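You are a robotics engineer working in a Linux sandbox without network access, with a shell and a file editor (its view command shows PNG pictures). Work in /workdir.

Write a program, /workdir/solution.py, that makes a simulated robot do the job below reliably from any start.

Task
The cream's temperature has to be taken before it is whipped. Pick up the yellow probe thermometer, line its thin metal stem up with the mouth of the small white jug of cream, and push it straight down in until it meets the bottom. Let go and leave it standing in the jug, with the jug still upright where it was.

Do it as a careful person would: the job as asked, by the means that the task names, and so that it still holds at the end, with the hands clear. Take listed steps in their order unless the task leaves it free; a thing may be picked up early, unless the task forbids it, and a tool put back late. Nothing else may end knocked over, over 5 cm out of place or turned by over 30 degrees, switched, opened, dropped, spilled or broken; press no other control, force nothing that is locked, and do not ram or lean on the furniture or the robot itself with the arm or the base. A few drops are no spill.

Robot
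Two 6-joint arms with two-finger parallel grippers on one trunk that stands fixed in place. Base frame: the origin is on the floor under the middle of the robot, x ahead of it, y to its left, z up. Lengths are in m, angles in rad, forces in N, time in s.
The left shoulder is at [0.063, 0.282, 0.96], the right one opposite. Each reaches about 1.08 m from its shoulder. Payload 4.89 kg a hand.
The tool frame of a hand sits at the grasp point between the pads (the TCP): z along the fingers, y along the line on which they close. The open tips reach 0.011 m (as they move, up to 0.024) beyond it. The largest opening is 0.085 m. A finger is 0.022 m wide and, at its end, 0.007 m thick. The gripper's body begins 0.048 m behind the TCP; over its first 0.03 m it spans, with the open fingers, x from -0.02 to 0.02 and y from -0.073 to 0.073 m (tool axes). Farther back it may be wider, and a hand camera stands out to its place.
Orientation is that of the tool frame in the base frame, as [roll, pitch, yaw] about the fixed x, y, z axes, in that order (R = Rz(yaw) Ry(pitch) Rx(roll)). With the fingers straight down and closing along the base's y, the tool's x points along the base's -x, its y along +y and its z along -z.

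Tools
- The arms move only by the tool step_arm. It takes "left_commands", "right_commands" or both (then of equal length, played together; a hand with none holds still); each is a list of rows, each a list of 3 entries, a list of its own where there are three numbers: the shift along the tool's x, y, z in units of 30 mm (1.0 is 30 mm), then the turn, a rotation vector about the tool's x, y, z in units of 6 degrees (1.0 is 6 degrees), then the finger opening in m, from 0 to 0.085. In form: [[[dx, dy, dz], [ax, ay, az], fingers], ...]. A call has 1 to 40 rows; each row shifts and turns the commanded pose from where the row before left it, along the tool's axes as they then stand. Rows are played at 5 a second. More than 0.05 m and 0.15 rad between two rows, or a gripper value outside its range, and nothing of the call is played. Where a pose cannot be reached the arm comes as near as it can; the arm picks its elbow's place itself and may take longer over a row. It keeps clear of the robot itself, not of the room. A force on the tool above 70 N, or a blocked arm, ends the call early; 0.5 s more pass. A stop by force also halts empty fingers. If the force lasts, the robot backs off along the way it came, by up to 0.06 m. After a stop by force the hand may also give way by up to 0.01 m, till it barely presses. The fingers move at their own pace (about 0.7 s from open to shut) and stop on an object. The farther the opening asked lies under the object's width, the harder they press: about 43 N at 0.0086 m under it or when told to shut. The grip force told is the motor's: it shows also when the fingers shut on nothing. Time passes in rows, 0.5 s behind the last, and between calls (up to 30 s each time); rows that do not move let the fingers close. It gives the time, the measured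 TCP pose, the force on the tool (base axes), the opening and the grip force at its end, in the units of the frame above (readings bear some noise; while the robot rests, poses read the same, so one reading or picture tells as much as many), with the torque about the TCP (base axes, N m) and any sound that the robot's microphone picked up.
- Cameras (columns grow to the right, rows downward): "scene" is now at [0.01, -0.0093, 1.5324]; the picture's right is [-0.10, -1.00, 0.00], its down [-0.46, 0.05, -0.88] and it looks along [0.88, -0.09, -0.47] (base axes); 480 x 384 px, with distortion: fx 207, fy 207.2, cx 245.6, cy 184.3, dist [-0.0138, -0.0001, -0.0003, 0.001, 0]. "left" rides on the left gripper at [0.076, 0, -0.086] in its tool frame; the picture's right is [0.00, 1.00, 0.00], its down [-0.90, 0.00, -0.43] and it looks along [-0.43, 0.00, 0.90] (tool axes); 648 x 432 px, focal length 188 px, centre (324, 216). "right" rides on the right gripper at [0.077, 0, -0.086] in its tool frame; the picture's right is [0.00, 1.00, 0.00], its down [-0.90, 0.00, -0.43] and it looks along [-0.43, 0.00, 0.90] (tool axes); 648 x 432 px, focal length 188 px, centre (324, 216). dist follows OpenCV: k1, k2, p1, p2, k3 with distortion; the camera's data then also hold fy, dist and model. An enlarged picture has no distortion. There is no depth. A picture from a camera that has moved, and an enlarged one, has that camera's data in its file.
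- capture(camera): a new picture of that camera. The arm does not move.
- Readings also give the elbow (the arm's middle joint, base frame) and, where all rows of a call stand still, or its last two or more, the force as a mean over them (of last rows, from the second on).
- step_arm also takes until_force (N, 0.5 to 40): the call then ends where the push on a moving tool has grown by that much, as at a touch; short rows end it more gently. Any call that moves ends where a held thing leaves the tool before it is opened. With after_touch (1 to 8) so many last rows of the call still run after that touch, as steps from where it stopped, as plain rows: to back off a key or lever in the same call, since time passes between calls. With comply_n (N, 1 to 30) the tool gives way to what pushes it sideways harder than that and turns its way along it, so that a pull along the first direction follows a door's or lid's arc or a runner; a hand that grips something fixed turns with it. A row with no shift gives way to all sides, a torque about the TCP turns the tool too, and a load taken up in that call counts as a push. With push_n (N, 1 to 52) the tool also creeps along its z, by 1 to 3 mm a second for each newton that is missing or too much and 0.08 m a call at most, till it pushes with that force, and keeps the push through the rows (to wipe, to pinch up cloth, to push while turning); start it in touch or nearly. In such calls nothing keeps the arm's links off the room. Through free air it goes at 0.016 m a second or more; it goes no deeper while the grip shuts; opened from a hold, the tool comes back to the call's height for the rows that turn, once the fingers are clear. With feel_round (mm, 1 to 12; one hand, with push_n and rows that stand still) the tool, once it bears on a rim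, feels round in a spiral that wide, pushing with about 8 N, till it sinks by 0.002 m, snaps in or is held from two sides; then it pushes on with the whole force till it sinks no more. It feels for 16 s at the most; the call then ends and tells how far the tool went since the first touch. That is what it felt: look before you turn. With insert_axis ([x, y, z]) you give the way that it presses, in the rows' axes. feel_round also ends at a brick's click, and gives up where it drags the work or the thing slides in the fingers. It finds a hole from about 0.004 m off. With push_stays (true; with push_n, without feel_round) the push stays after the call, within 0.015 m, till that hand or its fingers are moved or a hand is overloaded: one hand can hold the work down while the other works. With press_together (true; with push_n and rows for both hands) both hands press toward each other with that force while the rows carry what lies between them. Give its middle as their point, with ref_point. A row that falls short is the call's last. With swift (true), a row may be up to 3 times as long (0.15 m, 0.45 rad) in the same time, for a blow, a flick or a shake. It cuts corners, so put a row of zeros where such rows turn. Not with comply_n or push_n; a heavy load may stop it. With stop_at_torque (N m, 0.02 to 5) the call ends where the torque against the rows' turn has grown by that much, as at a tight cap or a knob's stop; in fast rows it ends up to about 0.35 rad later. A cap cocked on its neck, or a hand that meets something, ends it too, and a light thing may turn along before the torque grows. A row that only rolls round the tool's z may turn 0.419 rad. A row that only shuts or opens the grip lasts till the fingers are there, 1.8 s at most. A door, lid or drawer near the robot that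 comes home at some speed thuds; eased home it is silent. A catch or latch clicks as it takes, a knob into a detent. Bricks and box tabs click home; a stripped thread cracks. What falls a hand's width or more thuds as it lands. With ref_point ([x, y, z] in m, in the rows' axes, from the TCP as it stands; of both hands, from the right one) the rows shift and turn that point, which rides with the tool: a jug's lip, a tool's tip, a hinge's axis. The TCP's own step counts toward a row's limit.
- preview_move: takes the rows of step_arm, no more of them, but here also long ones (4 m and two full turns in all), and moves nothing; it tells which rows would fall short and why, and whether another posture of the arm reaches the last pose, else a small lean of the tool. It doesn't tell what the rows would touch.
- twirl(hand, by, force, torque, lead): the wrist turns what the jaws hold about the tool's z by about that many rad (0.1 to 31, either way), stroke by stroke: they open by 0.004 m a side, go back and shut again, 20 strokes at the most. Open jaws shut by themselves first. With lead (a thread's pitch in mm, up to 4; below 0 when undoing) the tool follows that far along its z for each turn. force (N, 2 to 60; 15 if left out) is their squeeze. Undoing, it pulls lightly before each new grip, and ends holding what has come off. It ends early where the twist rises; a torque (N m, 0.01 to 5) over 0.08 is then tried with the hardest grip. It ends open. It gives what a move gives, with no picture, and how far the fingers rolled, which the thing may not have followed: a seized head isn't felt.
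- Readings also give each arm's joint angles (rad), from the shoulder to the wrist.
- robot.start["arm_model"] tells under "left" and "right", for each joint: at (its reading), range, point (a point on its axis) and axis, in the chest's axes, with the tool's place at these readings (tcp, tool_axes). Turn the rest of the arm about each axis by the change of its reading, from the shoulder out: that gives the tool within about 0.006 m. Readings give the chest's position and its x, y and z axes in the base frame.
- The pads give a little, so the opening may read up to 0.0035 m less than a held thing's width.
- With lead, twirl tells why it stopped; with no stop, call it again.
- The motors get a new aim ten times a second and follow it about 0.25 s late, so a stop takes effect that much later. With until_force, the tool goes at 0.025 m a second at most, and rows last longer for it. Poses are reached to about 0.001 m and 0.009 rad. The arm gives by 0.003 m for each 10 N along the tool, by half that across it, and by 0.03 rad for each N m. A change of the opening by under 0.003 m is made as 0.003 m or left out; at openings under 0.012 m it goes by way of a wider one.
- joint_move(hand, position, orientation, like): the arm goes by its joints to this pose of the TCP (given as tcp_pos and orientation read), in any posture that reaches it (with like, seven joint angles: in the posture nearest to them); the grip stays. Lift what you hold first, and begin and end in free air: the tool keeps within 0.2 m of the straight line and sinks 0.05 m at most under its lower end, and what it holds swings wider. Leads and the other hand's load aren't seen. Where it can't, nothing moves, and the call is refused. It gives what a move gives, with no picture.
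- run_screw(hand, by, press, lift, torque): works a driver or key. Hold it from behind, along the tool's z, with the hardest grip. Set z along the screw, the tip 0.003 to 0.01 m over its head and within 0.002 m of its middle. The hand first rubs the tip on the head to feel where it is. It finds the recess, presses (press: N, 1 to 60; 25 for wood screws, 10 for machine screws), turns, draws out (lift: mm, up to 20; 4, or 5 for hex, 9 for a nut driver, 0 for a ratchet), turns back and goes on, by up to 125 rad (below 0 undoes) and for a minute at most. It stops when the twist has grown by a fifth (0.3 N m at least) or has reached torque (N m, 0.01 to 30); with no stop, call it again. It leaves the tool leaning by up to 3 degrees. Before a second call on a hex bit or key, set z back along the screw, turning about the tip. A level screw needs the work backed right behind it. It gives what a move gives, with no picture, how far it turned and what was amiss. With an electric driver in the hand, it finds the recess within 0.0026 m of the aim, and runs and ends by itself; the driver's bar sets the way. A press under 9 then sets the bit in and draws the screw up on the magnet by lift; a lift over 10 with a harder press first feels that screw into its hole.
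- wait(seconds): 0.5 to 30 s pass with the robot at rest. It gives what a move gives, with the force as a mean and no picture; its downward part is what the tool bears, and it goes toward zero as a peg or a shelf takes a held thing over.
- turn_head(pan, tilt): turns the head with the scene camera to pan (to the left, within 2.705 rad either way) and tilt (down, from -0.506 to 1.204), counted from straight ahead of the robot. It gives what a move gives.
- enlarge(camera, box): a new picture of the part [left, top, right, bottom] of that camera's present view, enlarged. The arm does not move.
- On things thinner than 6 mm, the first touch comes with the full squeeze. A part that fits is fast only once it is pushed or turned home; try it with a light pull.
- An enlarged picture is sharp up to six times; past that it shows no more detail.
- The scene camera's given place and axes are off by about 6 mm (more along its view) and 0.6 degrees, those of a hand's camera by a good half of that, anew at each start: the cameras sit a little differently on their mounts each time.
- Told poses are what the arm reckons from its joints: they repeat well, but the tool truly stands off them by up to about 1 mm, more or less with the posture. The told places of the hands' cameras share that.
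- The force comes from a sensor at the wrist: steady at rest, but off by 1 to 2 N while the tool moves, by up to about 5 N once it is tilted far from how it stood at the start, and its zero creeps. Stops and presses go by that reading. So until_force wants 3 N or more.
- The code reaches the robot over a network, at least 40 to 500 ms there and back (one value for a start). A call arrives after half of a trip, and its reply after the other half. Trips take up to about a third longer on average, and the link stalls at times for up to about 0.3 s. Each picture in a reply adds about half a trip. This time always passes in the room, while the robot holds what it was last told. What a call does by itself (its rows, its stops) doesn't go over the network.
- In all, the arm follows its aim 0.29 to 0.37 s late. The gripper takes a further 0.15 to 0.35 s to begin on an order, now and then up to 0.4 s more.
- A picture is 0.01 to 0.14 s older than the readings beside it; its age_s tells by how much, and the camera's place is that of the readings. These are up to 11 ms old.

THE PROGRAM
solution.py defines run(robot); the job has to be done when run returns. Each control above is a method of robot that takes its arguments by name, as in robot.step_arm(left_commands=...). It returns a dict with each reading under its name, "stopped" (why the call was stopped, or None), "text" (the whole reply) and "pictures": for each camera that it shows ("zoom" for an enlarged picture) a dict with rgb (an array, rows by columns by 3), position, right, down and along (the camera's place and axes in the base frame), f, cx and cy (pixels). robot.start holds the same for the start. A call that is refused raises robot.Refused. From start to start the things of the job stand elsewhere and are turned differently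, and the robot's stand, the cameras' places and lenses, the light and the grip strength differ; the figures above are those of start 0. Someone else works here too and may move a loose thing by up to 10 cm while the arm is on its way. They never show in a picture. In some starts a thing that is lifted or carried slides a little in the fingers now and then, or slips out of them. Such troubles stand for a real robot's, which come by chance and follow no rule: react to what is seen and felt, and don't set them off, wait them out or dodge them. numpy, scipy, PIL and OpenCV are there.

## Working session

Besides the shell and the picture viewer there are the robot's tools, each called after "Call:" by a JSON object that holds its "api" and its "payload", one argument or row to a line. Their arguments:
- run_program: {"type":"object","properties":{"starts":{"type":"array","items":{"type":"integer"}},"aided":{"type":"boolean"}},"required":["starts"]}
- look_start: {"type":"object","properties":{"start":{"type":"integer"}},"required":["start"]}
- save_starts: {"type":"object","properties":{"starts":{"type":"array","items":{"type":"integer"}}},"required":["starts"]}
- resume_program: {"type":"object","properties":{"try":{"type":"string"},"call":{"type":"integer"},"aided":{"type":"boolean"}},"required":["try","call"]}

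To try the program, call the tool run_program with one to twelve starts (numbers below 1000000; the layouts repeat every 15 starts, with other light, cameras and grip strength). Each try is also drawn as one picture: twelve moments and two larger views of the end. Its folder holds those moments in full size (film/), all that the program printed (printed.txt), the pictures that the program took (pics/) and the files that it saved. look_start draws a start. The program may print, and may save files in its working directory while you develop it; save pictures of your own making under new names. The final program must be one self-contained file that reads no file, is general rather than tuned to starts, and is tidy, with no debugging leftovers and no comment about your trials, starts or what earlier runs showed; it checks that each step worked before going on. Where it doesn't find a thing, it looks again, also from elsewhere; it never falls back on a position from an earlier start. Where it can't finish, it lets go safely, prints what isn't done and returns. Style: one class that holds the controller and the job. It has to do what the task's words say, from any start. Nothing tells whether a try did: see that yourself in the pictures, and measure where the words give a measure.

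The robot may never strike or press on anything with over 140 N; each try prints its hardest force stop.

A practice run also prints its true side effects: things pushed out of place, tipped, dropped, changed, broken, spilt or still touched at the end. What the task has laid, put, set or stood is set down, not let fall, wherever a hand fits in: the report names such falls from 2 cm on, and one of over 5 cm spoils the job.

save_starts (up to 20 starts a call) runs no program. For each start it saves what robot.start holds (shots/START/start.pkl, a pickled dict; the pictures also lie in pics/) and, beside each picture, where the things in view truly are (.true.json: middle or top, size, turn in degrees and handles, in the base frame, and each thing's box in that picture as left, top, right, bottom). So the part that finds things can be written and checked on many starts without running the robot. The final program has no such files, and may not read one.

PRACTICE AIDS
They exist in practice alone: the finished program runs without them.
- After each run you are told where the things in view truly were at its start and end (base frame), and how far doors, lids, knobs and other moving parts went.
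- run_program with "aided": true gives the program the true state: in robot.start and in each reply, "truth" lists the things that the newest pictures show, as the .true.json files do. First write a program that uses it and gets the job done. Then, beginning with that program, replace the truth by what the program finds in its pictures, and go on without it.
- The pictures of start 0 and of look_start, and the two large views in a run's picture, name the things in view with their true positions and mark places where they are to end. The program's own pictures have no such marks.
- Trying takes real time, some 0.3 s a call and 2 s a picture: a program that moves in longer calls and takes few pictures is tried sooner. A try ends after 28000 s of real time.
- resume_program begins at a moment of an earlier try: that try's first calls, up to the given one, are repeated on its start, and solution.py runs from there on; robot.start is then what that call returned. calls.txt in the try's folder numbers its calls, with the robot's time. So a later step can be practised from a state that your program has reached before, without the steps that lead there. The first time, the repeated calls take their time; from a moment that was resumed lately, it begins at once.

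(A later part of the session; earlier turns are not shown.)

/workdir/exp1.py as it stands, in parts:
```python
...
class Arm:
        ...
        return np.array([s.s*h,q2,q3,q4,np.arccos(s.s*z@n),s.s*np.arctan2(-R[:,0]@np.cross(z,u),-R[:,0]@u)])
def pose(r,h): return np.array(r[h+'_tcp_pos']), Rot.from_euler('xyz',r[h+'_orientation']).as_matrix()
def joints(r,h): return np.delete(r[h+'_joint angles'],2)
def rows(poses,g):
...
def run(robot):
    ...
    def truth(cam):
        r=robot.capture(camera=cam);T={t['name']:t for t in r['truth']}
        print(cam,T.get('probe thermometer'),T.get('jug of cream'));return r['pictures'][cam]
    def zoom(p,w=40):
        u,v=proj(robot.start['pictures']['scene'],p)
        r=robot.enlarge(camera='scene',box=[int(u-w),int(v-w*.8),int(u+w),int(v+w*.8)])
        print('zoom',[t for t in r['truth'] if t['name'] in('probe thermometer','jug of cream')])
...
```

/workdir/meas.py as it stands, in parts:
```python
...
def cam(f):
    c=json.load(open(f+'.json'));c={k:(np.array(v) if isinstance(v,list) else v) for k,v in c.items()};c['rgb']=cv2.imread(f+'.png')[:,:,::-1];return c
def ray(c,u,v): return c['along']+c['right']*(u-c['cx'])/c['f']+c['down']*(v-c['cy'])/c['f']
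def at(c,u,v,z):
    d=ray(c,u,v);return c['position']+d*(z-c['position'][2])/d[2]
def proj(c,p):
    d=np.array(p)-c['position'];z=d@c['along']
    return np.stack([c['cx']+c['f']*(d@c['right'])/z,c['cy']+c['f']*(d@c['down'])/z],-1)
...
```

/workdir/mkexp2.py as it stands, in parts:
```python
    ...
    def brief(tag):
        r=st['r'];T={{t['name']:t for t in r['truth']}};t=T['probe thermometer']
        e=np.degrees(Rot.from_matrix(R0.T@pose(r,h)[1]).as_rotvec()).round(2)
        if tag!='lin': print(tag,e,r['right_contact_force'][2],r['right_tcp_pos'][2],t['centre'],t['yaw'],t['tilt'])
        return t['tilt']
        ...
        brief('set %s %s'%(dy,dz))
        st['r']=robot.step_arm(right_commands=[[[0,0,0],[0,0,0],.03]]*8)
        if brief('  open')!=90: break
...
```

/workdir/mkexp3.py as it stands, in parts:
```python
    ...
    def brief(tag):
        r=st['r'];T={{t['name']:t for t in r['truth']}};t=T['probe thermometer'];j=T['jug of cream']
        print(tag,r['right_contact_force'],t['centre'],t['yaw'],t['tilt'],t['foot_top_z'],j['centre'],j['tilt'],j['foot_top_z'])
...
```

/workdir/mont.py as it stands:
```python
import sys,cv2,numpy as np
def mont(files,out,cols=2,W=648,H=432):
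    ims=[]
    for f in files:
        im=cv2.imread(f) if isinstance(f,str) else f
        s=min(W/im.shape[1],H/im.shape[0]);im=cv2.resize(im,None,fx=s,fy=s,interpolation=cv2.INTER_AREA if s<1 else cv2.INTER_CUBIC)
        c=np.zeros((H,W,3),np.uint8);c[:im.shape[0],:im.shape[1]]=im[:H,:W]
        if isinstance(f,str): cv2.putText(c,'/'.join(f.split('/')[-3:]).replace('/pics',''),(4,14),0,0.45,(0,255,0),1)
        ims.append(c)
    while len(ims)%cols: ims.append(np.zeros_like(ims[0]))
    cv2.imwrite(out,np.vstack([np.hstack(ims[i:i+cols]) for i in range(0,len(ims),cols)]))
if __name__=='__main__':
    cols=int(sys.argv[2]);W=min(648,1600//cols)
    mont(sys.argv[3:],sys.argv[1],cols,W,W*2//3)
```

View /workdir/m.png

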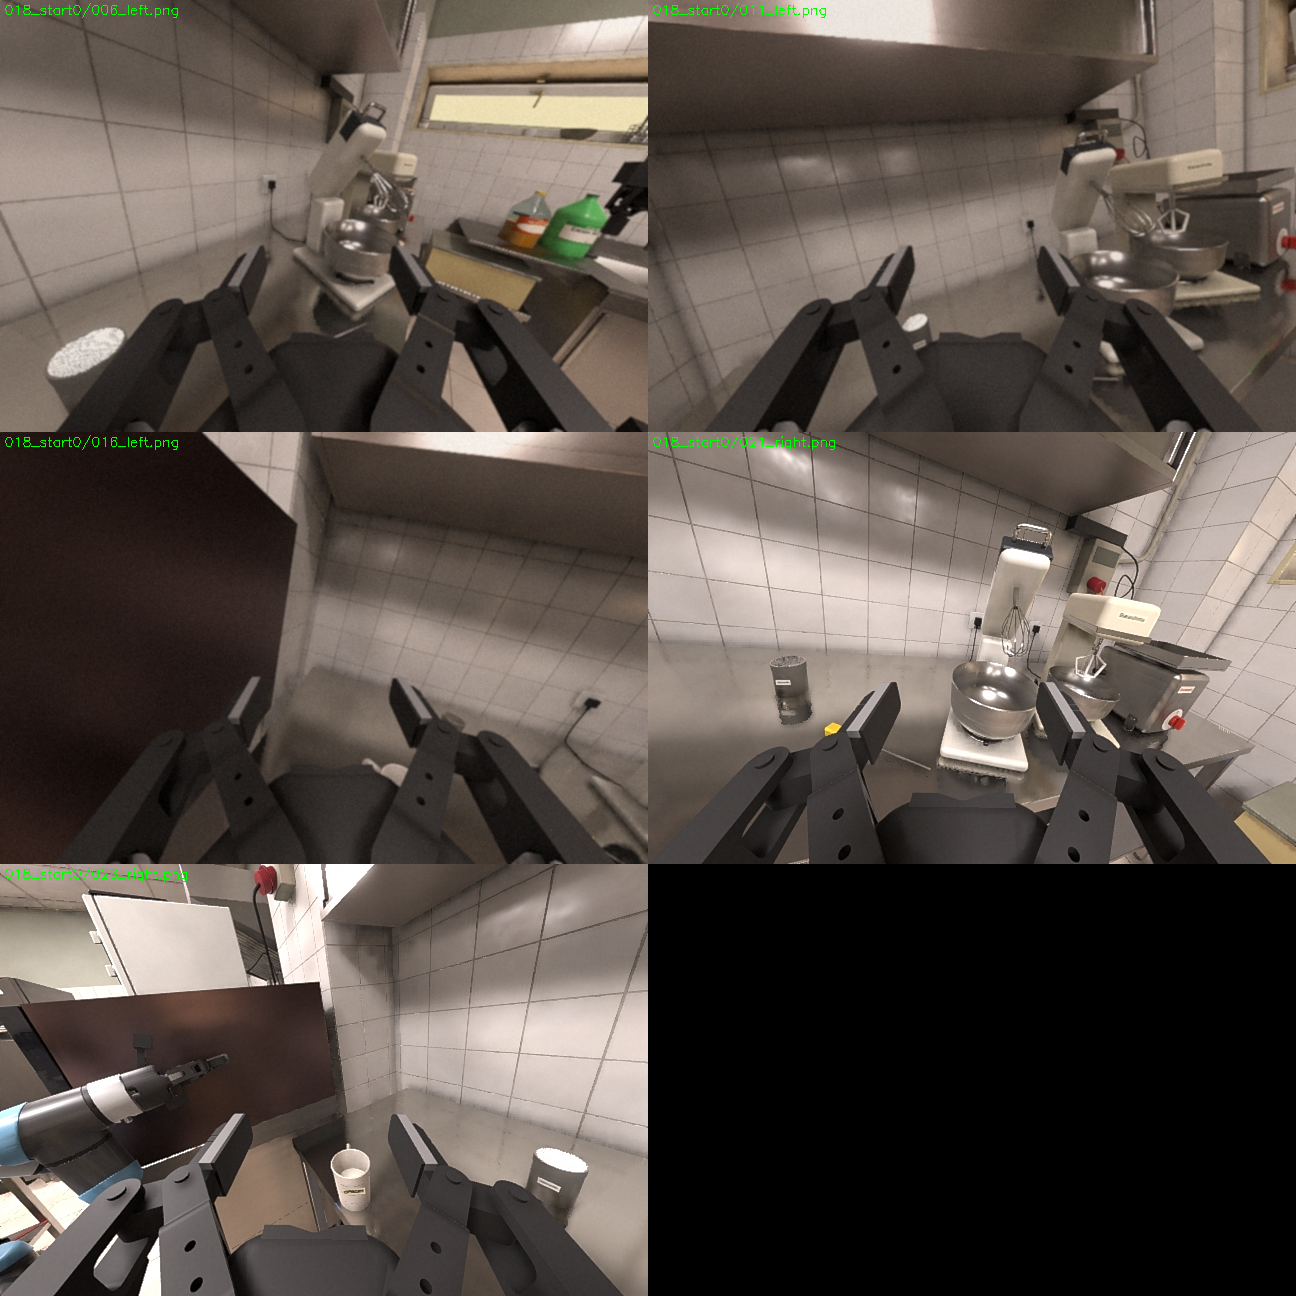

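```bash
cd /workdir; cat > tri.py <<'E'
from meas import *
P='runs/018_start0/pics/'
C={k:cam(P+n) for k,n in dict(a='006_left',b='011_left',c='016_left',d='021_right',e='026_right').items()}
C['s']=cam('runs/016_start0/pics/005_zoom');C['t']=cam('runs/016_start0/pics/004_zoom')
def tri(**k):
    A=np.zeros((3,3));b=np.zeros(3)
    for n,(u,v) in k.items():
        d=ray(C[n],u,v);d/=np.linalg.norm(d);M=np.eye(3)-np.outer(d,d);A+=M;b+=M@C[n]['position']
    return np.linalg.solve(A,b).round(3)
print('whisk tip',tri(a=(398,203),b=(504,228),d=(366,225)))
print('head',tri(a=(386,130),b=(465,155),d=(379,123)),'handle',tri(a=(377,104),b=(445,132),d=(384,94)))
print('cupboard',tri(e=(323,54),c=(333,68)),'oven',tri(c=(296,92),e=(319,119)))
for n,uv in (('pillar',(343,250)),('corner',(294,274)),('back',(402,224))): print(n,at(C['e'],*uv,.87).round(3))
k=480/444
for uv in((546-533,300),(697-533,107),(960-533,103),(960-533,297),(618-533,205)): print(at(C['t'],uv[0]*k,uv[1]*k,.87).round(3))
for uv in((1340-1066,240),(1473-1066,255),(1354-1066,150)): print('base',at(C['s'],uv[0]*k,uv[1]*k,.895).round(3))
out=[]
b=np.array([.843,-.493,1.037]);f=np.array([-.94,.342,0]);l=np.cross([0,0,1],f)
for n,box in(('a',(270,80,450,320)),('b',(380,110,560,350)),('d',(260,80,440,320)),('s',(240,0,480,320))):
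    c=C[n];s=720/(box[3]-box[1]);im=cv2.resize(np.ascontiguousarray(c['rgb'][box[1]:box[3],box[0]:box[2]]),None,fx=s,fy=s,interpolation=cv2.INTER_CUBIC)
    def dot(p,r,col):
        uv=(proj(c,p)-box[:2]+.5)*s;cv2.circle(im,(int(uv[0]),int(uv[1])),max(1,int(r*c['f']*s/((p-c['position'])@c['along']))),col,1)
    for a in np.linspace(0,6.28,40): dot(b+.115*np.array([np.cos(a),np.sin(a),0]),.002,(0,255,0))
    for fw,up,r in((.088,.125,.037),(.05,.152,.03),(0,.185,.015),(-.04,.285,.06),(-.04,.36,.045),(-.10,.215,.06),(-.16,.13,.06),(-.17,0,.06)): dot(b+f*fw+[0,0,up],r,(255,0,0))
    for x in(-.22,.11):
        for y in(-.105,.105): dot(b+f*x+l*y-[0,0,.14],.004,(0,0,255))
    out.append(im[:720,:540])
cv2.imwrite('m.png',cv2.resize(np.hstack(out)[:,:,::-1],None,fx=.7,fy=.7,interpolation=cv2.INTER_AREA))
E
python3 tri.py
```

```text
whisk tip [ 0.759 -0.47   1.154]
head [ 0.834 -0.485  1.328] handle [ 0.881 -0.503  1.393]
cupboard [0.901 0.563 1.542] oven [0.9   0.652 1.431]
pillar [0.912 0.628 0.87 ]
corner [0.66  0.614 0.87 ]
back [1.312 0.626 0.87 ]
[0.654 0.619 0.87 ]
[1.343 0.625 0.87 ]
[ 1.367 -0.058  0.87 ]
[ 0.661 -0.035  0.87 ]
[0.91  0.626 0.87 ]
base [ 0.774 -0.349  0.895]
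base [ 0.735 -0.559  0.895]
base [ 1.08  -0.47   0.895]
```

View /workdir/m.png

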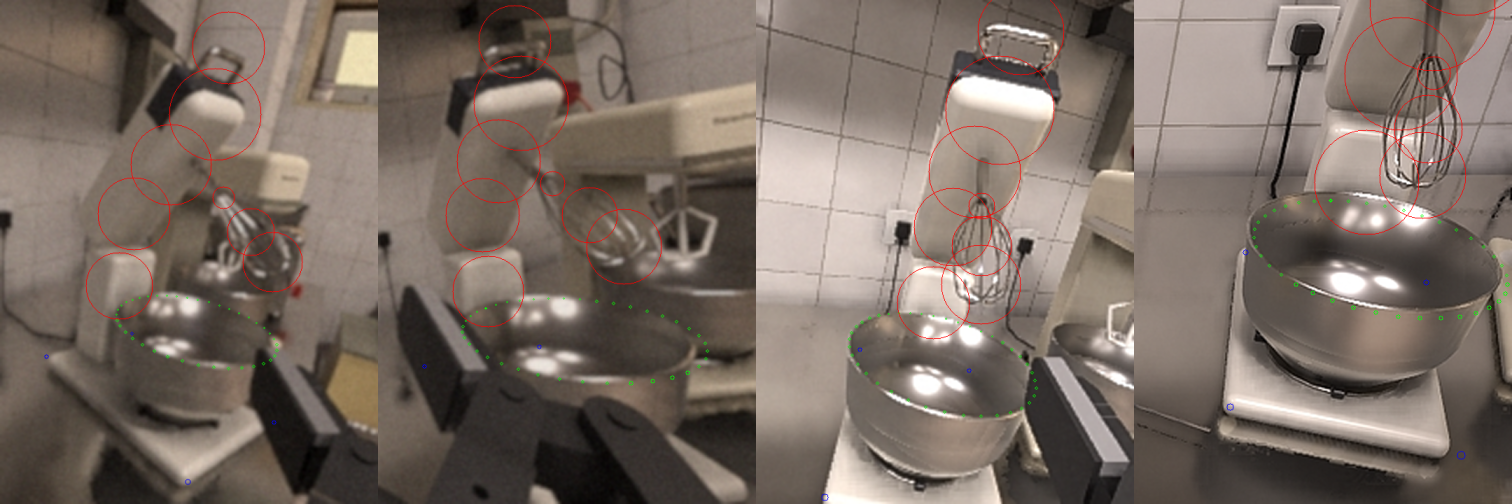

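```bash
cd /workdir; cat > det.py <<'E'
import glob,json,numpy as np,cv2
from meas import cam,proj,at
def mosaic(tiles):
    f=tiles[0]['f'];H,W=tiles[0]['rgb'].shape[:2]
    x0=min(-t['cx']/t['f'] for t in tiles)*f;x1=max((W-t['cx'])/t['f'] for t in tiles)*f
    out=dict(tiles[0]);out['cx']=-x0;im=np.zeros((H,int(x1-x0),3),np.uint8)
    for t in tiles:
        k=f/t['f'];M=np.array([[k,0,out['cx']-k*t['cx']],[0,k,out['cy']-k*t['cy']]])
        cv2.warpAffine(np.ascontiguousarray(t['rgb']),M,im.shape[1::-1],im,borderMode=cv2.BORDER_TRANSPARENT)
    out['rgb']=im;return out
def rims(c,r,z,xr,yr,step=.001,top=3):
    g=cv2.GaussianBlur(np.log(c['rgb'].astype(np.float32).mean(2)+20),(0,0),.8)
    xs=np.arange(xr[0]-r,xr[1]+r,step);ys=np.arange(yr[0]-r,yr[1]+r,step)
    X,Y=np.meshgrid(xs,ys);uv=proj(c,np.stack([X,Y,np.full_like(X,z)],-1)).astype(np.float32)
    gx=cv2.Sobel(g,cv2.CV_32F,1,0)/8;gy=cv2.Sobel(g,cv2.CV_32F,0,1)/8
    gx,gy=[cv2.remap(a,uv[...,0],uv[...,1],cv2.INTER_LINEAR) for a in(gx,gy)]
    m=gx*gx+gy*gy;w=m/(m+.012**2)
    ax=gx*np.gradient(uv[...,0],axis=1)+gy*np.gradient(uv[...,1],axis=1);ay=gx*np.gradient(uv[...,0],axis=0)+gy*np.gradient(uv[...,1],axis=0)
    th=np.arctan2(ay,ax)
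    n=int(r/step)+4;kx,ky=np.meshgrid(np.arange(-n,n+1),np.arange(-n,n+1));ph=np.arctan2(ky,kx)
    ring=np.exp(-.5*((np.hypot(kx,ky)*step-r)/.0012)**2);ring/=ring.sum()
    S=0
    for k,wt in((2,.4),(4,.35),(6,.25)):
        for fn in(np.cos,np.sin): S=S+wt*cv2.filter2D((w*fn(k*th)).astype(np.float32),-1,(ring*fn(k*ph)).astype(np.float32),borderType=cv2.BORDER_CONSTANT)
    out=[]
    for k in range(top):
        i=np.unravel_index(S.argmax(),S.shape);out.append((X[i],Y[i],S[i]));S[np.hypot(X-X[i],Y-Y[i])<.04]=-1
    return np.array(out)
if __name__=='__main__':
  np.set_printoptions(precision=3,suppress=True,linewidth=200)
  for d in sorted(glob.glob('runs/01[67]_start*'),key=lambda s:int(s.split('start')[1])):
    z=sorted(glob.glob(d+'/pics/*zoom.png'));c=mosaic([cam(f[:-4]) for f in z[:2]]);T=json.load(open(d+'/truth.json'))
    print(d[5:],'jug',T.get('cream jug',{}).get('top',[0,0])[:2],rims(c,.043,.98,(.62,1.25),(-.4,.6),top=2).ravel(),'dr',rims(c,.032,.965,(.62,1.25),(-.4,.6),top=2).ravel(),'bowl',rims(c,.114,1.037,(.62,1.25),(-.7,.0),top=2)[:,[0,1,2]].ravel()[[0,1,2,5]])
E
python3 det.py
```

```text
016_start0 jug [0.7, 0.273] [0.706 0.279 0.693 1.04  0.025 0.329] dr [1.067 0.034 0.751 0.799 0.025 0.422] bowl [ 0.859 -0.494  0.385  0.274]
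016_start1 jug [0.801, 0.14] [ 0.798  0.148  0.782  1.062 -0.141  0.268] dr [ 1.089 -0.156  0.843  0.682  0.126  0.399] bowl [ 0.882 -0.48   0.417  0.223]
016_start2 jug [0.704, 0.249] [ 0.697  0.253  0.712  1.175 -0.042  0.243] dr [ 0.901 -0.143  0.791  0.705  0.271  0.29 ] bowl [ 0.787 -0.535  0.218  0.194]
016_start3 jug [0, 0] [ 0.851  0.115  0.808  1.056 -0.101  0.275] dr [ 1.086 -0.115  0.866  0.815 -0.089  0.352] bowl [ 0.879 -0.552  0.212  0.195]
016_start4 jug [0.799, 0.291] [0.787 0.299 0.827 0.954 0.087 0.257] dr [0.979 0.078 0.849 0.822 0.313 0.316] bowl [ 0.772 -0.477  0.396  0.327]
016_start5 jug [0, 0] [0.753 0.003 0.612 0.629 0.018 0.269] dr [ 1.114 -0.17   0.595  0.642  0.003  0.399] bowl [ 0.9   -0.434  0.333  0.176]
016_start6 jug [0.786, 0.258] [ 0.789  0.251  0.773  1.067 -0.047  0.395] dr [ 1.092 -0.038  0.664  0.824 -0.029  0.404] bowl [ 0.876 -0.493  0.455  0.218]
016_start7 jug [0.966, 0.21] [0.987 0.2   0.786 1.047 0.018 0.341] dr [1.073 0.008 0.685 0.803 0.004 0.449] bowl [ 0.864 -0.462  0.265  0.216]
016_start8 jug [0.958, 0.396] [ 0.954  0.403  0.822  0.999 -0.053  0.289] dr [ 1.026 -0.043  0.808  0.991  0.422  0.396] bowl [ 0.889 -0.438  0.304  0.215]
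016_start9 jug [0.773, 0.039] [ 0.791  0.047  0.717  1.045 -0.142  0.294] dr [ 1.072 -0.136  0.784  0.675  0.039  0.368] bowl [ 0.865 -0.44   0.305  0.205]
016_start10 jug [0.867, 0.072] [ 0.849  0.082  0.768  1.206 -0.417  0.263] dr [ 1.027 -0.222  0.576  0.62   0.062  0.378] bowl [ 0.825 -0.48   0.357  0.235]
016_start11 jug [1.013, 0.143] [ 1.03   0.151  0.783  1.038 -0.149  0.276] dr [ 1.06  -0.162  0.612  1.075  0.155  0.4  ] bowl [ 0.854 -0.441  0.532  0.239]
017_start12 jug [0, 0] [ 0.862  0.158  0.766  1.027 -0.289  0.214] dr [ 1.043 -0.292  0.376  0.629  0.113  0.329] bowl [ 0.835 -0.493  0.297  0.206]
017_start13 jug [1.04, 0.272] [ 1.037  0.278  0.783  1.021 -0.003  0.276] dr [1.049 0.008 0.83  0.788 0.004 0.33 ] bowl [ 0.843 -0.489  0.254  0.197]
017_start14 jug [1.091, 0.298] [ 1.076  0.304  0.713  1.053 -0.07   0.3  ] dr [ 1.083 -0.061  0.934  1.119  0.315  0.458] bowl [ 0.878 -0.481  0.409  0.235]
```

```bash
cd /workdir; sed -i 's/def rims(c,r,z,xr,yr,step=.001,top=3):/def rims(c,r,z,xr,yr,step=.001,top=3,wd=.0012):/; s#/.0012)\*\*2#/wd)**2#' det.py; cat > t1.py <<'E'
from det import *
from mont import mont
np.set_printoptions(precision=2,suppress=True,linewidth=200)
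A=[];B=[];ims=[]
for d in sorted(glob.glob('runs/01[67]_start*'),key=lambda s:int(s.split('start')[1])):
    z=sorted(glob.glob(d+'/pics/*zoom.png'));c=mosaic([cam(f[:-4]) for f in z[:2]]);T=json.load(open(d+'/truth.json'))
    A.append([rims(c,r,.965,(.85,1.25),(-.4,.2),top=1)[0,2] for r in(.030,.031,.032,.033,.034,.035)])
    B.append([rims(c,r,1.037,(.7,1.0),(-.6,-.3),top=1,wd=.0015)[0,2] for r in(.110,.112,.114,.116,.118,.12)])
    uv=proj(c,T['probe thermometer']['centre']).astype(int);im=c['rgb'][max(0,uv[1]-60):uv[1]+60,uv[0]-100:uv[0]+100].astype(float)
    y=np.minimum(im[...,0],im[...,1])-im[...,2];s=y/(im.max(2)+15)
    ims.append(np.vstack([im[:,:,::-1],np.repeat((np.clip(s,0,1)*255)[...,None],3,2)]).astype(np.uint8))
    al=c['rgb'].astype(float);s=(np.minimum(al[...,0],al[...,1])-al[...,2])/(al.max(2)+15);s[max(0,uv[1]-60):uv[1]+60,uv[0]-100:uv[0]+100]=0
    print(round(np.percentile(y/(im.max(2)+15),99),2),round(cv2.blur(s,(3,3)).max(),2),end=' | ')
print();print(np.array(A).mean(0),np.array(A).min(0));print(np.array(B).mean(0),np.array(B).min(0))
mont(ims,'m.png',8,200,240)
E
python3 t1.py
```

```text
0.57 0.18 | 0.55 0.15 | 0.59 0.38 | 0.68 0.13 | 0.58 0.23 | 0.56 0.14 | 0.6 0.16 | 0.62 0.16 | 0.63 0.18 | 0.66 0.23 | 0.61 0.61 | 0.61 0.2 | 0.58 0.35 | 0.63 0.61 | 0.61 0.48 | 
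[0.61 0.68 0.73 0.77 0.77 0.74] [0.36 0.37 0.38 0.42 0.43 0.42]
[0.3  0.33 0.33 0.32 0.3  0.28] [0.19 0.2  0.21 0.22 0.22 0.21]
```

View /workdir/m.png

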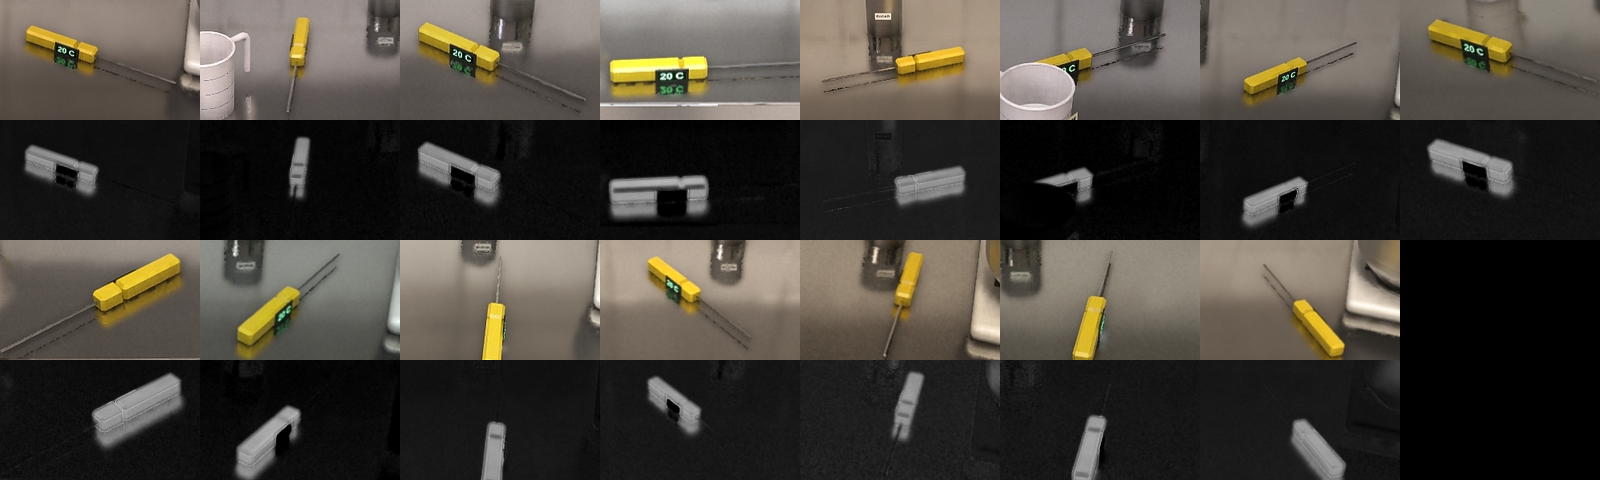

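```bash
cd /workdir; cat > t2.py <<'E'
from det import *
from meas import ortho
from mont import mont
ims=[]
for i in (2,3,7,12,13):
    d=glob.glob(f'runs/01[67]_start{i}')[0]
    z=sorted(glob.glob(d+'/pics/*zoom.png'));c=cam(z[1][:-4]);ims.append(c['rgb'][:260,160:,::-1])
mont(ims,'m.png',5,320,260)
E
python3 t2.py
```

```text
(no output)
```

View /workdir/m.png

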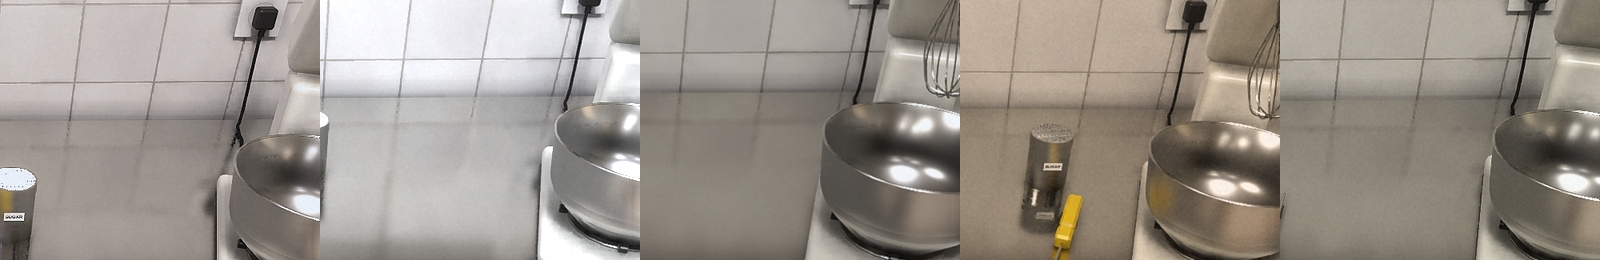

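```bash
cd /workdir; python3 -c "
from meas import *
c=cam('runs/018_start0/pics/026_right');print(at(c,20,140,1.431),at(c,319,119,1.431))"
cat > solution.py <<'E'
"""Stand the probe thermometer in the jug of cream.

The head camera surveys the counter and the hand cameras take the close looks.
One hand picks the thermometer up by its handle, turns it upright, pushes it
straight down to the bottom of the jug and eases it against the rim before
letting go, since it would topple the jug if it fell over by itself.  Where no
hand can do both the pick and the push, the thermometer is first laid down at a
handier place.

Poses are 4 x 4 matrices, singly or in stacks.  The thermometer's own frame sits
in the middle of its handle, with x toward the tip and y between the two faces
that the pads hold.  A "grip" is the thermometer's pose in the tool frame.
"""
import itertools

import cv2
import numpy as np
from scipy.optimize import least_squares
from scipy.spatial.transform import Rotation

UP = np.array([0.0, 0.0, 1.0])
HANDS = ("left", "right")
SIDE = {"left": -1.0, "right": 1.0}

# The robot's links, m.
SHOULDER = {"left": np.array([0.06, 0.42, 0.96]), "right": np.array([0.06, -0.42, 0.96])}
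UPPER_ARM, FOREARM, WRIST_ASIDE, WRIST, HAND = 0.425, 0.392, 0.134, 0.1, 0.242
FINGER_TIP, FINGER_HALF_WIDTH = 0.0235, 0.011
WIDE, AJAR, SHUT = 0.085, 0.055, 0.0

# Sizes of the things, m.  Round ones are (radius of the rim, height of the rim).
COUNTER_HEIGHT = 0.87
HANDLE_LENGTH, HANDLE_WIDTH, HANDLE_BEVEL, GROOVE_AT, TIP_AT = 0.13, 0.024, 0.004, 0.03, 0.195
JUG, DREDGER, BOWL = (0.043, 0.11), (0.034, 0.095), (0.115, 0.167)
JUG_FLOOR, JUG_WITH_HANDLE, WHIPPER_HEIGHT = 0.004, 0.085, 0.55
REST_FOOT, REST_LEAN = 0.033, np.radians(33.0)  # tip at the wall, stem at the opposite rim

HOVER = 0.03      # of the tip over the rim
STAND_OFF = 0.07  # of the fingers before a grasp and after a release
TOUCH = 4.0       # N
USABLE = 0.25     # least ease (see Job.ease) of a pose that is used


def unit(v):
    return v / np.linalg.norm(v, axis=-1, keepdims=True)


def dot(a, b):
    return (a * b).sum(-1)


def level(heading):
    """Horizontal unit vectors."""
    return np.stack([np.cos(heading), np.sin(heading), np.zeros_like(heading)], -1)


def frame(x, z, origin):
    x, z, origin = np.broadcast_arrays(x, z, origin)
    pose = np.zeros(x.shape[:-1] + (4, 4))
    pose[..., :3, :] = np.stack([x, np.cross(z, x), z, origin], -1)
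    pose[..., 3, 3] = 1.0
    return pose


def shifted(pose, by):
    """The pose moved by a vector of its parent frame."""
    return frame(pose[..., :3, 0], pose[..., :3, 2], pose[..., :3, 3] + by)


def backed(pose, by):
    """The tool pose drawn back along its fingers."""
    return shifted(pose, -by * pose[..., :3, 2])


def carry(pose, points):
    """Points of a frame, seen from its parent."""
    return points @ np.swapaxes(pose[..., :3, :3], -1, -2) + pose[..., None, :3, 3]


def difference(a, b):
    """Shift and rotation vector from pose a to pose b, in the axes of a."""
    step = np.linalg.inv(a) @ b
    return step[:3, 3], Rotation.from_matrix(step[:3, :3]).as_rotvec()


def near(a, b, metres, degrees):
    shift, turn = difference(a, b)
    return np.linalg.norm(shift) < metres and np.linalg.norm(turn) < np.radians(degrees)


class Job:
    """The controller and the job.  A RuntimeError means that the job cannot go on."""

    def __init__(self, robot):
        self.robot = robot
        self.now = robot.start
        self.fingers = {hand: WIDE for hand in HANDS}
        self.lens = dict(robot.start["pictures"])
        self.mount = {hand: np.linalg.inv(self.tool(hand)) @ self.eye_of(self.lens[hand]) for hand in HANDS}
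        self.head_fix = np.eye(3)
        self.counter = COUNTER_HEIGHT
        self.jug = self.dredger = self.bowl = None  # middles of their rims
        self.probe = None                           # pose of the thermometer while no hand has it
        self.holder = self.grip = None
        self.pushed_home = False
        self.random = np.random.default_rng(0)

    # ------------------------------------------------------------------ arm model

    @staticmethod
    def joints_for(hand, pose):
        """Joint angles, elbow up, for tool poses; NaN where they are out of reach."""
        side, x, z = SIDE[hand], pose[..., :3, 0], pose[..., :3, 2]
        wrist = pose[..., :3, 3] - HAND * z - SHOULDER[hand]
        with np.errstate(invalid="ignore", divide="ignore"):
            heading = (np.arctan2(wrist[..., 1], wrist[..., 0])
                       - np.arcsin(side * WRIST_ASIDE / np.hypot(wrist[..., 0], wrist[..., 1])))
            ahead, across = level(heading), level(heading + np.pi / 2)
            link = unit(np.cross(z, across))
            out, up = dot(wrist - WRIST * link, ahead), (wrist - WRIST * link)[..., 2]
            elbow = np.arccos((out ** 2 + up ** 2 - UPPER_ARM ** 2 - FOREARM ** 2) / (2 * UPPER_ARM * FOREARM))
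            lift = np.arctan2(out, up) - np.arctan2(FOREARM * np.sin(elbow), UPPER_ARM + FOREARM * np.cos(elbow))
            pitch = lift + elbow + np.pi / 2 - np.arctan2(dot(link, ahead), link[..., 2])
            swing = np.arccos(side * dot(z, across))
            roll = side * np.arctan2(-dot(x, np.cross(z, link)), -dot(x, link))
        return np.stack([side * heading, lift, elbow, pitch, swing, roll], -1)

    @staticmethod
    def posture(hand, joints):
        """The tool pose at these joint angles, and balls (middles, radii) that fill the arm and hand."""
        side = SIDE[hand]
        _, lift, elbow, pitch, swing, roll = np.moveaxis(joints[..., None], -2, 0)
        ahead, across = level(side * joints[..., 0]), level(side * joints[..., 0] + np.pi / 2)

        def slope(angle):
            return np.sin(angle) * ahead + np.cos(angle) * UP

        link = slope(lift + elbow - pitch + np.pi / 2)
        bend = SHOULDER[hand] + UPPER_ARM * slope(lift)
        cuff = bend + FOREARM * slope(lift + elbow)
        knuckle = cuff + side * WRIST_ASIDE * across
        z = side * np.cos(swing) * across + np.sin(swing) * np.cross(across, link)
        x = -np.cos(roll) * link - np.sin(side * roll) * np.cross(z, link)
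        tool = frame(x, z, knuckle + WRIST * link + HAND * z)
        arm = ([bend + t * (cuff - bend) for t in (0.3, 0.55, 0.7, 0.85)]
               + [cuff + side * t * across for t in (-0.012, 0.04, 0.09)]
               + [knuckle + t * link for t in (-0.02, 0.03, 0.065)])
        gripper = np.array([[0, 0, -0.262, 0.045], [0, 0, -0.21, 0.045], [0, 0, -0.16, 0.045],
                            [0, 0, -0.115, 0.045], [-0.04, 0, -0.115, 0.025], [0.076, 0, -0.095, 0.022],
                            [0, 0.04, -0.075, 0.028], [0, -0.04, -0.075, 0.028],
                            [0, 0.04, -0.04, 0.02], [0, -0.04, -0.04, 0.02],
                            [0, 0.028, 0.005, 0.015], [0, -0.028, 0.005, 0.015]])
        middles = np.concatenate([np.stack(arm, -2), carry(tool, gripper[:, :3])], -2)
        return tool, middles, np.concatenate([np.full(len(arm), 0.045), gripper[:, 3]])

    def columns(self):
        """Upright cylinders (x, y, radius, top) round the things that must not be touched."""
        found = []
        if self.jug is not None:
            found.append([*self.jug[:2], JUG_WITH_HANDLE, self.jug[2]])
        if self.dredger is not None:
            found.append([*self.dredger[:2], DREDGER[0] + 0.005, self.dredger[2]])
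        if self.bowl is not None:
            found.append([*self.bowl[:2], BOWL[0], self.counter + WHIPPER_HEIGHT])
            found.append([*self.bowl[:2], BOWL[0] + 0.03, self.counter + 0.03])
        return found

    def clearance(self, middles, radii, columns):
        """Room between balls and the columns or the bounds of the working space."""
        x, y, z = np.moveaxis(middles, -1, 0)
        side_bound = 0.585 if self.jug is None else max(0.585, self.jug[1] + 0.13)
        room = np.minimum(np.maximum(side_bound - y, 0.5 - x), np.maximum(1.53 - z, 0.8 - x))
        for cx, cy, radius, top in columns:
            aside, above = np.hypot(x - cx, y - cy) - radius, z - top
            outside = np.hypot(np.maximum(aside, 0), np.maximum(above, 0))
            room = np.minimum(room, np.where(outside > 0, outside, np.maximum(aside, above)))
        return room - radii

    def ease(self, hand, joints, grip=None, working=False):
        """How well the arm can stand at these angles: 1 with room to spare, 0 or less not at all.

        With a grip the thermometer in the hand counts too.  A working hand may have its
        fingers on the counter.
        """
        tool, middles, radii = self.posture(hand, joints)
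        columns = self.columns()
        if not working and self.probe is not None:
            columns += [[x, y, 0.015, z + 0.015] for x, y, z in carry(self.probe, self.spine())]
        if grip is not None:
            middles = np.concatenate([middles, carry(tool @ grip, self.spine())], -2)
            radii = np.concatenate([radii, np.where(self.spine()[:, 0] < HANDLE_LENGTH / 2, 0.015, 0.003)])
        over_counter = np.maximum(middles[..., 2] - self.counter, 0.55 - middles[..., 0]) - radii
        if working:
            over_counter = over_counter[..., radii > 0.021]
        room = np.minimum(self.clearance(middles, radii, columns).min(-1), over_counter.min(-1))
        _, _, elbow, pitch, swing, roll = np.moveaxis(joints, -1, 0)
        margins = [room / 0.05, (elbow - 0.08) / 0.5, (2.8 - elbow) / 0.2, (4.7 - pitch) / 0.3, (pitch + 1.1) / 0.3,
                   (np.sin(swing) - 0.3) / 0.3, (3.02 - np.abs(roll)) / 0.2, np.ones_like(room)]
        return np.nan_to_num(np.min(margins, 0), nan=-9.0)

    def work_ease(self, hand, *poses):
        """The least ease over tool poses that the hand passes in straight moves, one after the other."""
        joints = [self.joints_for(hand, pose) for pose in poses]
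        least = self.ease(hand, joints[0], working=True)
        for before, after in zip(joints, joints[1:]):
            least = np.minimum(least, self.ease(hand, after, working=True))
            least = np.where(np.abs(after - before)[..., 5] > np.pi, -9.0, least)
        return least

    @staticmethod
    def spine():
        """Points along the thermometer, in its own frame."""
        return np.linspace(-0.055, TIP_AT, 9)[:, None] * [1.0, 0.0, 0.0]

    # ------------------------------------------------------------------ moving

    def tool(self, hand):
        axes = Rotation.from_euler("xyz", self.now[hand + "_orientation"]).as_matrix()
        return frame(axes[:, 0], axes[:, 2], np.array(self.now[hand + "_tcp_pos"]))

    def play(self, hand, poses, **options):
        """Lead the tool through these poses.  False where the move was stopped."""
        rows = []
        for before, after in zip([self.tool(hand), *poses], poses):
            shift, turn = difference(before, after)
            rows.append([(shift / 0.03).tolist(), (turn / np.radians(6)).tolist(), self.fingers[hand]])
        for part in np.array_split(np.arange(len(rows)), (len(rows) + 39) // 40):
            self.now = self.robot.step_arm(**{hand + "_commands": [rows[i] for i in part]}, **options)
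            if self.now["stopped"]:
                return False
        return True

    def straight(self, hand, goal, step=0.02, **options):
        start = self.tool(hand)
        shift, turn = difference(start, goal)
        count = int(max(np.linalg.norm(shift) / step, np.linalg.norm(turn) / 0.06)) + 1
        shares = np.arange(1, count + 1)[:, None] / count
        axes = Rotation.from_rotvec(shares * turn).as_matrix()
        return self.play(hand, start @ frame(axes[..., 0], axes[..., 2], shares * shift), **options)

    def travel(self, hand, goal):
        """Go to a tool pose on a curve of the joints that keeps clear of everything known."""
        grip = self.grip if self.holder == hand else None
        start, end = self.joints_for(hand, self.tool(hand)), self.joints_for(hand, goal)
        if np.isnan(start).any():
            start = np.delete(self.now[hand + "_joint angles"], 2)

        def curve(bends, shares):
            t = shares[:, None]
            return start + t * (end - start) + 4 * t * (1 - t) * ((1 - t) * bends[..., :1, :] + t * bends[..., 1:, :])

        shares = np.linspace(0, 1, 33)
        wanted = np.interp(shares, [0, 0.25, 0.75, 1], [self.ease(hand, start, grip), 1, 1, self.ease(hand, end, grip)])
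        best = np.zeros((2, 6))
        for spread in (0.3, 0.2, 0.1, 0.05):
            bends = best + self.random.normal(0, spread, (250, 2, 6)) * self.random.random((250, 1, 1))
            bends[0] = best
            joints = curve(bends, shares)
            lack = np.maximum(wanted - self.ease(hand, joints, grip), 0).max(-1)
            cost = 3 * lack + 0.3 * np.linalg.norm(bends, axis=(1, 2))
            if grip is not None:
                load = (self.posture(hand, joints)[0] @ grip)[..., :3, 3]
                cost += 8 * np.maximum(self.front() - load[..., 0], 0).mean(-1) + 2 * load[..., 2].mean(-1)
            best = bends[cost.argmin()]
        if self.ease(hand, curve(best, shares), grip).min() < min(0.1, wanted[0] - 0.1):
            return False

        fine = np.linspace(0, 1, 400)
        poses = self.posture(hand, curve(best, fine))[0]
        moved = np.linalg.norm(np.diff(poses[:, :3, 3], axis=0), axis=1)
        turned = np.linalg.norm(np.diff(poses[:, :3, :3], axis=0), axis=(1, 2)) / np.sqrt(2)
        rows = np.concatenate([[0], np.cumsum(np.maximum(moved / 0.035, turned / 0.11))])
        count = int(1.25 * rows[-1]) + 2
        pace = np.cumsum(np.minimum(np.minimum(np.arange(1, count + 1), np.arange(count, 0, -1)), 3))
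        return self.play(hand, self.posture(hand, curve(best, np.interp(pace / pace[-1] * rows[-1], rows, fine)))[0])

    def set_fingers(self, hand, opening):
        self.fingers[hand] = opening
        self.now = self.robot.step_arm(**{hand + "_commands": [[[0, 0, 0], [0, 0, 0], opening]] * 3})

    @staticmethod
    def rest_pose(hand):
        """Drawn back, out of the head camera's view and the other arm's way."""
        return frame(level(np.pi), -UP, np.array([0.38, -0.47 * SIDE[hand], 1.2]))

    def park(self, hand):
        if near(self.tool(hand), self.rest_pose(hand), 0.03, 10):
            return
        self.fingers[hand] = WIDE
        if not self.travel(hand, self.rest_pose(hand)):
            self.straight(hand, shifted(backed(self.tool(hand), 0.03), 0.04 * UP), until_force=10)
            if not self.travel(hand, self.rest_pose(hand)):
                raise RuntimeError(f"the {hand} arm found no clear way back")

    # ------------------------------------------------------------------ cameras

    @staticmethod
    def eye_of(picture):
        return frame(unit(np.array(picture["right"])), unit(np.array(picture["along"])), np.array(picture["position"]))

    def eye(self, camera):
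        """The camera's pose, with what has been learnt about the error of its mount."""
        if camera in HANDS:
            return self.tool(camera) @ self.mount[camera]
        pose = self.eye_of(self.lens[camera])
        pose[:3, :3] = self.head_fix @ pose[:3, :3]
        return pose

    @staticmethod
    def project(picture, points):
        seen = (points - picture["eye"][:3, 3]) @ picture["eye"][:3, :3]
        return seen[..., :2] / np.maximum(seen[..., 2:], 0.01) * picture["f"] + [picture["cx"], picture["cy"]]

    @staticmethod
    def onto_level(picture, pixels, height):
        slopes = (pixels - [picture["cx"], picture["cy"]]) / picture["f"]
        rays = np.concatenate([slopes, np.ones_like(slopes[..., :1])], -1) @ picture["eye"][:3, :3].T
        return picture["eye"][:3, 3] + rays * (height - picture["eye"][2, 3]) / np.minimum(rays[..., 2:], -0.01)

    def view(self, camera, middle, reach):
        """An enlarged picture that takes in a box, reach to either side of its middle."""
        lens = dict(self.lens[camera], eye=self.eye(camera))
        full = np.array(lens["rgb"].shape[1::-1], float)
        pixels = self.project(lens, middle + np.array(list(itertools.product((-1, 1), repeat=3))) * reach)
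        low, high = np.clip(pixels.min(0), 0, full), np.clip(pixels.max(0), 0, full)
        size = full * np.clip(((high - low) / full).max(), 1 / 6, 0.9)
        corner = np.clip((low + high - size) / 2, 0, full - size)
        box = [int(v) for v in (*corner, *(corner + size))]
        picture = self.robot.enlarge(camera=camera, box=box)["pictures"]["zoom"]
        return dict(picture, eye=self.eye(camera))

    def panorama(self):
        """The whole counter from the head, put together from enlarged pictures."""
        tiles = [self.view("scene", np.array([0.93, y, self.counter + 0.08]), [0.28, 0.13, 0.09])
                 for y in (0.36, 0.04, -0.28, -0.55)]
        f = max(tile["f"] for tile in tiles)
        size = np.array(tiles[0]["rgb"].shape[1::-1])
        corners = np.array([(np.array([[0, 0], size]) - [t["cx"], t["cy"]]) * f / t["f"] for t in tiles])
        low, high = corners[:, 0].min(0), corners[:, 1].max(0)
        rgb = np.zeros((*(high - low).astype(int)[::-1], 3), np.uint8)
        for tile, (corner, _) in zip(tiles, corners):
            placing = np.column_stack([np.eye(2) * f / tile["f"], corner - low])
            cv2.warpAffine(tile["rgb"], placing, rgb.shape[1::-1], rgb, borderMode=cv2.BORDER_TRANSPARENT)
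        return {"rgb": rgb, "f": f, "cx": -low[0], "cy": -low[1], "eye": tiles[0]["eye"]}

    # ------------------------------------------------------------------ finding round things

    def find_rim(self, picture, shape, middle, reach, walls=0.0, avoid=None):
        """The middle of a level rim within a box, and the share of its outline that shows as an edge.

        walls is the weight of the two upright edges under the rim.
        """
        radius, height = shape
        scale = picture["f"] / np.linalg.norm(middle - picture["eye"][:3, 3])  # pixels per metre
        grey = np.log(picture["rgb"].astype(np.float32).mean(2) + 20)
        blur = max(0.8, 0.0006 * scale)
        grey = cv2.GaussianBlur(grey, (0, 0), blur)
        slope = np.dstack([cv2.Sobel(grey, cv2.CV_32F, 1, 0), cv2.Sobel(grey, cv2.CV_32F, 0, 1)]) * blur / 8
        angles = np.linspace(0, 2 * np.pi, 48, endpoint=False)

        def edge_share(points, tangents):
            pixels = self.project(picture, points)
            along = unit(self.project(picture, points + 0.001 * tangents) - pixels)
            seen = cv2.remap(slope, pixels.astype(np.float32), None, cv2.INTER_LINEAR)
            power = dot(seen, seen)
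            square = 1 - dot(seen, along) ** 2 / (power + 1e-12)
            return (power / (power + 0.01 ** 2) * (square ** 6 - 0.2) / 0.8).mean(-1)

        def score(middles):
            value = edge_share(middles[:, None] + radius * level(angles), level(angles + np.pi / 2))
            if walls:
                aside = unit(np.cross(middles - picture["eye"][:3, 3], UP))[:, None]
                drops = np.linspace(0.15, 0.85, 8)[:, None] * height * UP
                points = np.concatenate([middles[:, None] + s * radius * aside - drops for s in (-1, 1)], 1)
                value = (1 - walls) * value + walls * edge_share(points, UP)
            if avoid is not None:
                value[np.linalg.norm((middles - avoid)[:, :2], axis=1) < JUG[0] + radius - 0.015] = -1
            return value

        for step in (0.003, 0.0007):
            spans = [np.arange(-(r // step), r // step + 1) * step for r in reach]
            middles = middle + np.stack(np.meshgrid(*spans), -1).reshape(-1, 3)
            values = np.concatenate([score(part) for part in np.array_split(middles, len(middles) // 5000 + 1)])
            middle, reach = middles[values.argmax()], np.minimum(reach, 0.004)
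        return middles[values > values.max() - 0.02].mean(0), values.max()

    def find_on_counter(self, picture, shape, x, y, reach, least, **options):
        middle = np.array([x, y, self.counter + shape[1]])
        middle, share = self.find_rim(picture, shape, middle, [*reach, 0.0], **options)
        return middle if share > least else None

    def find_jug(self, picture, x, y, reach):
        return self.find_on_counter(picture, JUG, x, y, reach, 0.42)

    def jug_from_head(self):
        """Where the head now sees the jug, near its last place; None if it doesn't."""
        picture = self.view("scene", self.jug - 0.02 * UP, [0.16, 0.16, 0.03])
        return self.find_jug(picture, *self.jug[:2], (0.13, 0.13))

    # ------------------------------------------------------------------ finding the thermometer

    def yellow(self, picture):
        """The pixels of the yellow handle, without its dimmer mirror images; None if there are too few."""
        rgb = cv2.GaussianBlur(picture["rgb"].astype(np.float32), (0, 0), 0.8)
        red, green, blue = np.moveaxis(rgb, -1, 0)
        strength = (np.minimum(red, green) - blue) / (rgb.max(2) + 80) * (green < 1.15 * red)
        peak = cv2.blur(strength, (5, 5)).max()
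        if peak < 0.22:
            return None
        mask = (strength > 0.62 * peak).astype(np.uint8)
        gap = max(3, int(0.2 * np.sqrt(mask.sum())))
        _, labels = cv2.connectedComponents(cv2.dilate(mask, np.ones((gap, gap), np.uint8)))
        weights = np.bincount(labels.ravel(), (mask * strength ** 2).ravel())
        pixels = np.argwhere((labels == weights.argmax()) & (mask > 0))[:, ::-1].astype(np.float32)
        return pixels if len(pixels) > 30 else None

    def silhouette(self, picture, pose):
        """The outline that the handle has in a picture when it is at this pose."""
        half = np.array([HANDLE_LENGTH, HANDLE_WIDTH, HANDLE_WIDTH]) / 2 - HANDLE_BEVEL * (1 - np.eye(3))
        corners = (np.array(list(itertools.product((-1, 1), repeat=3)))[:, None] * half).reshape(-1, 3)
        pixels = self.project(picture, carry(pose, corners))
        return pixels[cv2.convexHull(pixels.astype(np.float32), returnPoints=False)[:, 0]]

    def overlap(self, picture, pixels, pose):
        """Shared area of the yellow patch and the handle's outline, as a share of the larger."""
        seen, model = cv2.convexHull(pixels), self.silhouette(picture, pose).astype(np.float32)
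        return cv2.intersectConvexConvex(seen, model)[0] / max(cv2.contourArea(seen), cv2.contourArea(model), 1.0)

    def fit_handle(self, picture, pixels, pose_at, spread):
        """The pose pose_at(v) whose outline fits the yellow patch, for a small v of the given spread."""
        hull = cv2.convexHull(pixels)[:, 0]
        hull = np.vstack([hull, hull[:1]])
        walked = np.concatenate([[0], np.cumsum(np.linalg.norm(np.diff(hull, axis=0), axis=1))])
        stops = np.linspace(0, walked[-1], 160, endpoint=False)
        outline = np.column_stack([np.interp(stops, walked, hull[:, k]) for k in (0, 1)])
        scale = picture["f"] / np.linalg.norm(pose_at(np.zeros(len(spread)))[:3, 3] - picture["eye"][:3, 3])

        def misfit(v):
            corners = self.silhouette(picture, pose_at(v * spread))
            normals = unit((np.roll(corners, -1, 0) - corners)[:, ::-1] * [1, -1])
            outside = (outline @ normals.T - dot(corners, normals)).max(1) + 0.5
            return np.concatenate([outside / scale / 0.001, v])

        v = np.zeros(len(spread))
        for loss in ("soft_l1", "cauchy"):
            v = least_squares(misfit, v, loss=loss, diff_step=None, max_nfev=40).x
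        return pose_at(v * spread)

    def lying(self, x, y, heading):
        x, y, heading = np.broadcast_arrays(x, y, heading)
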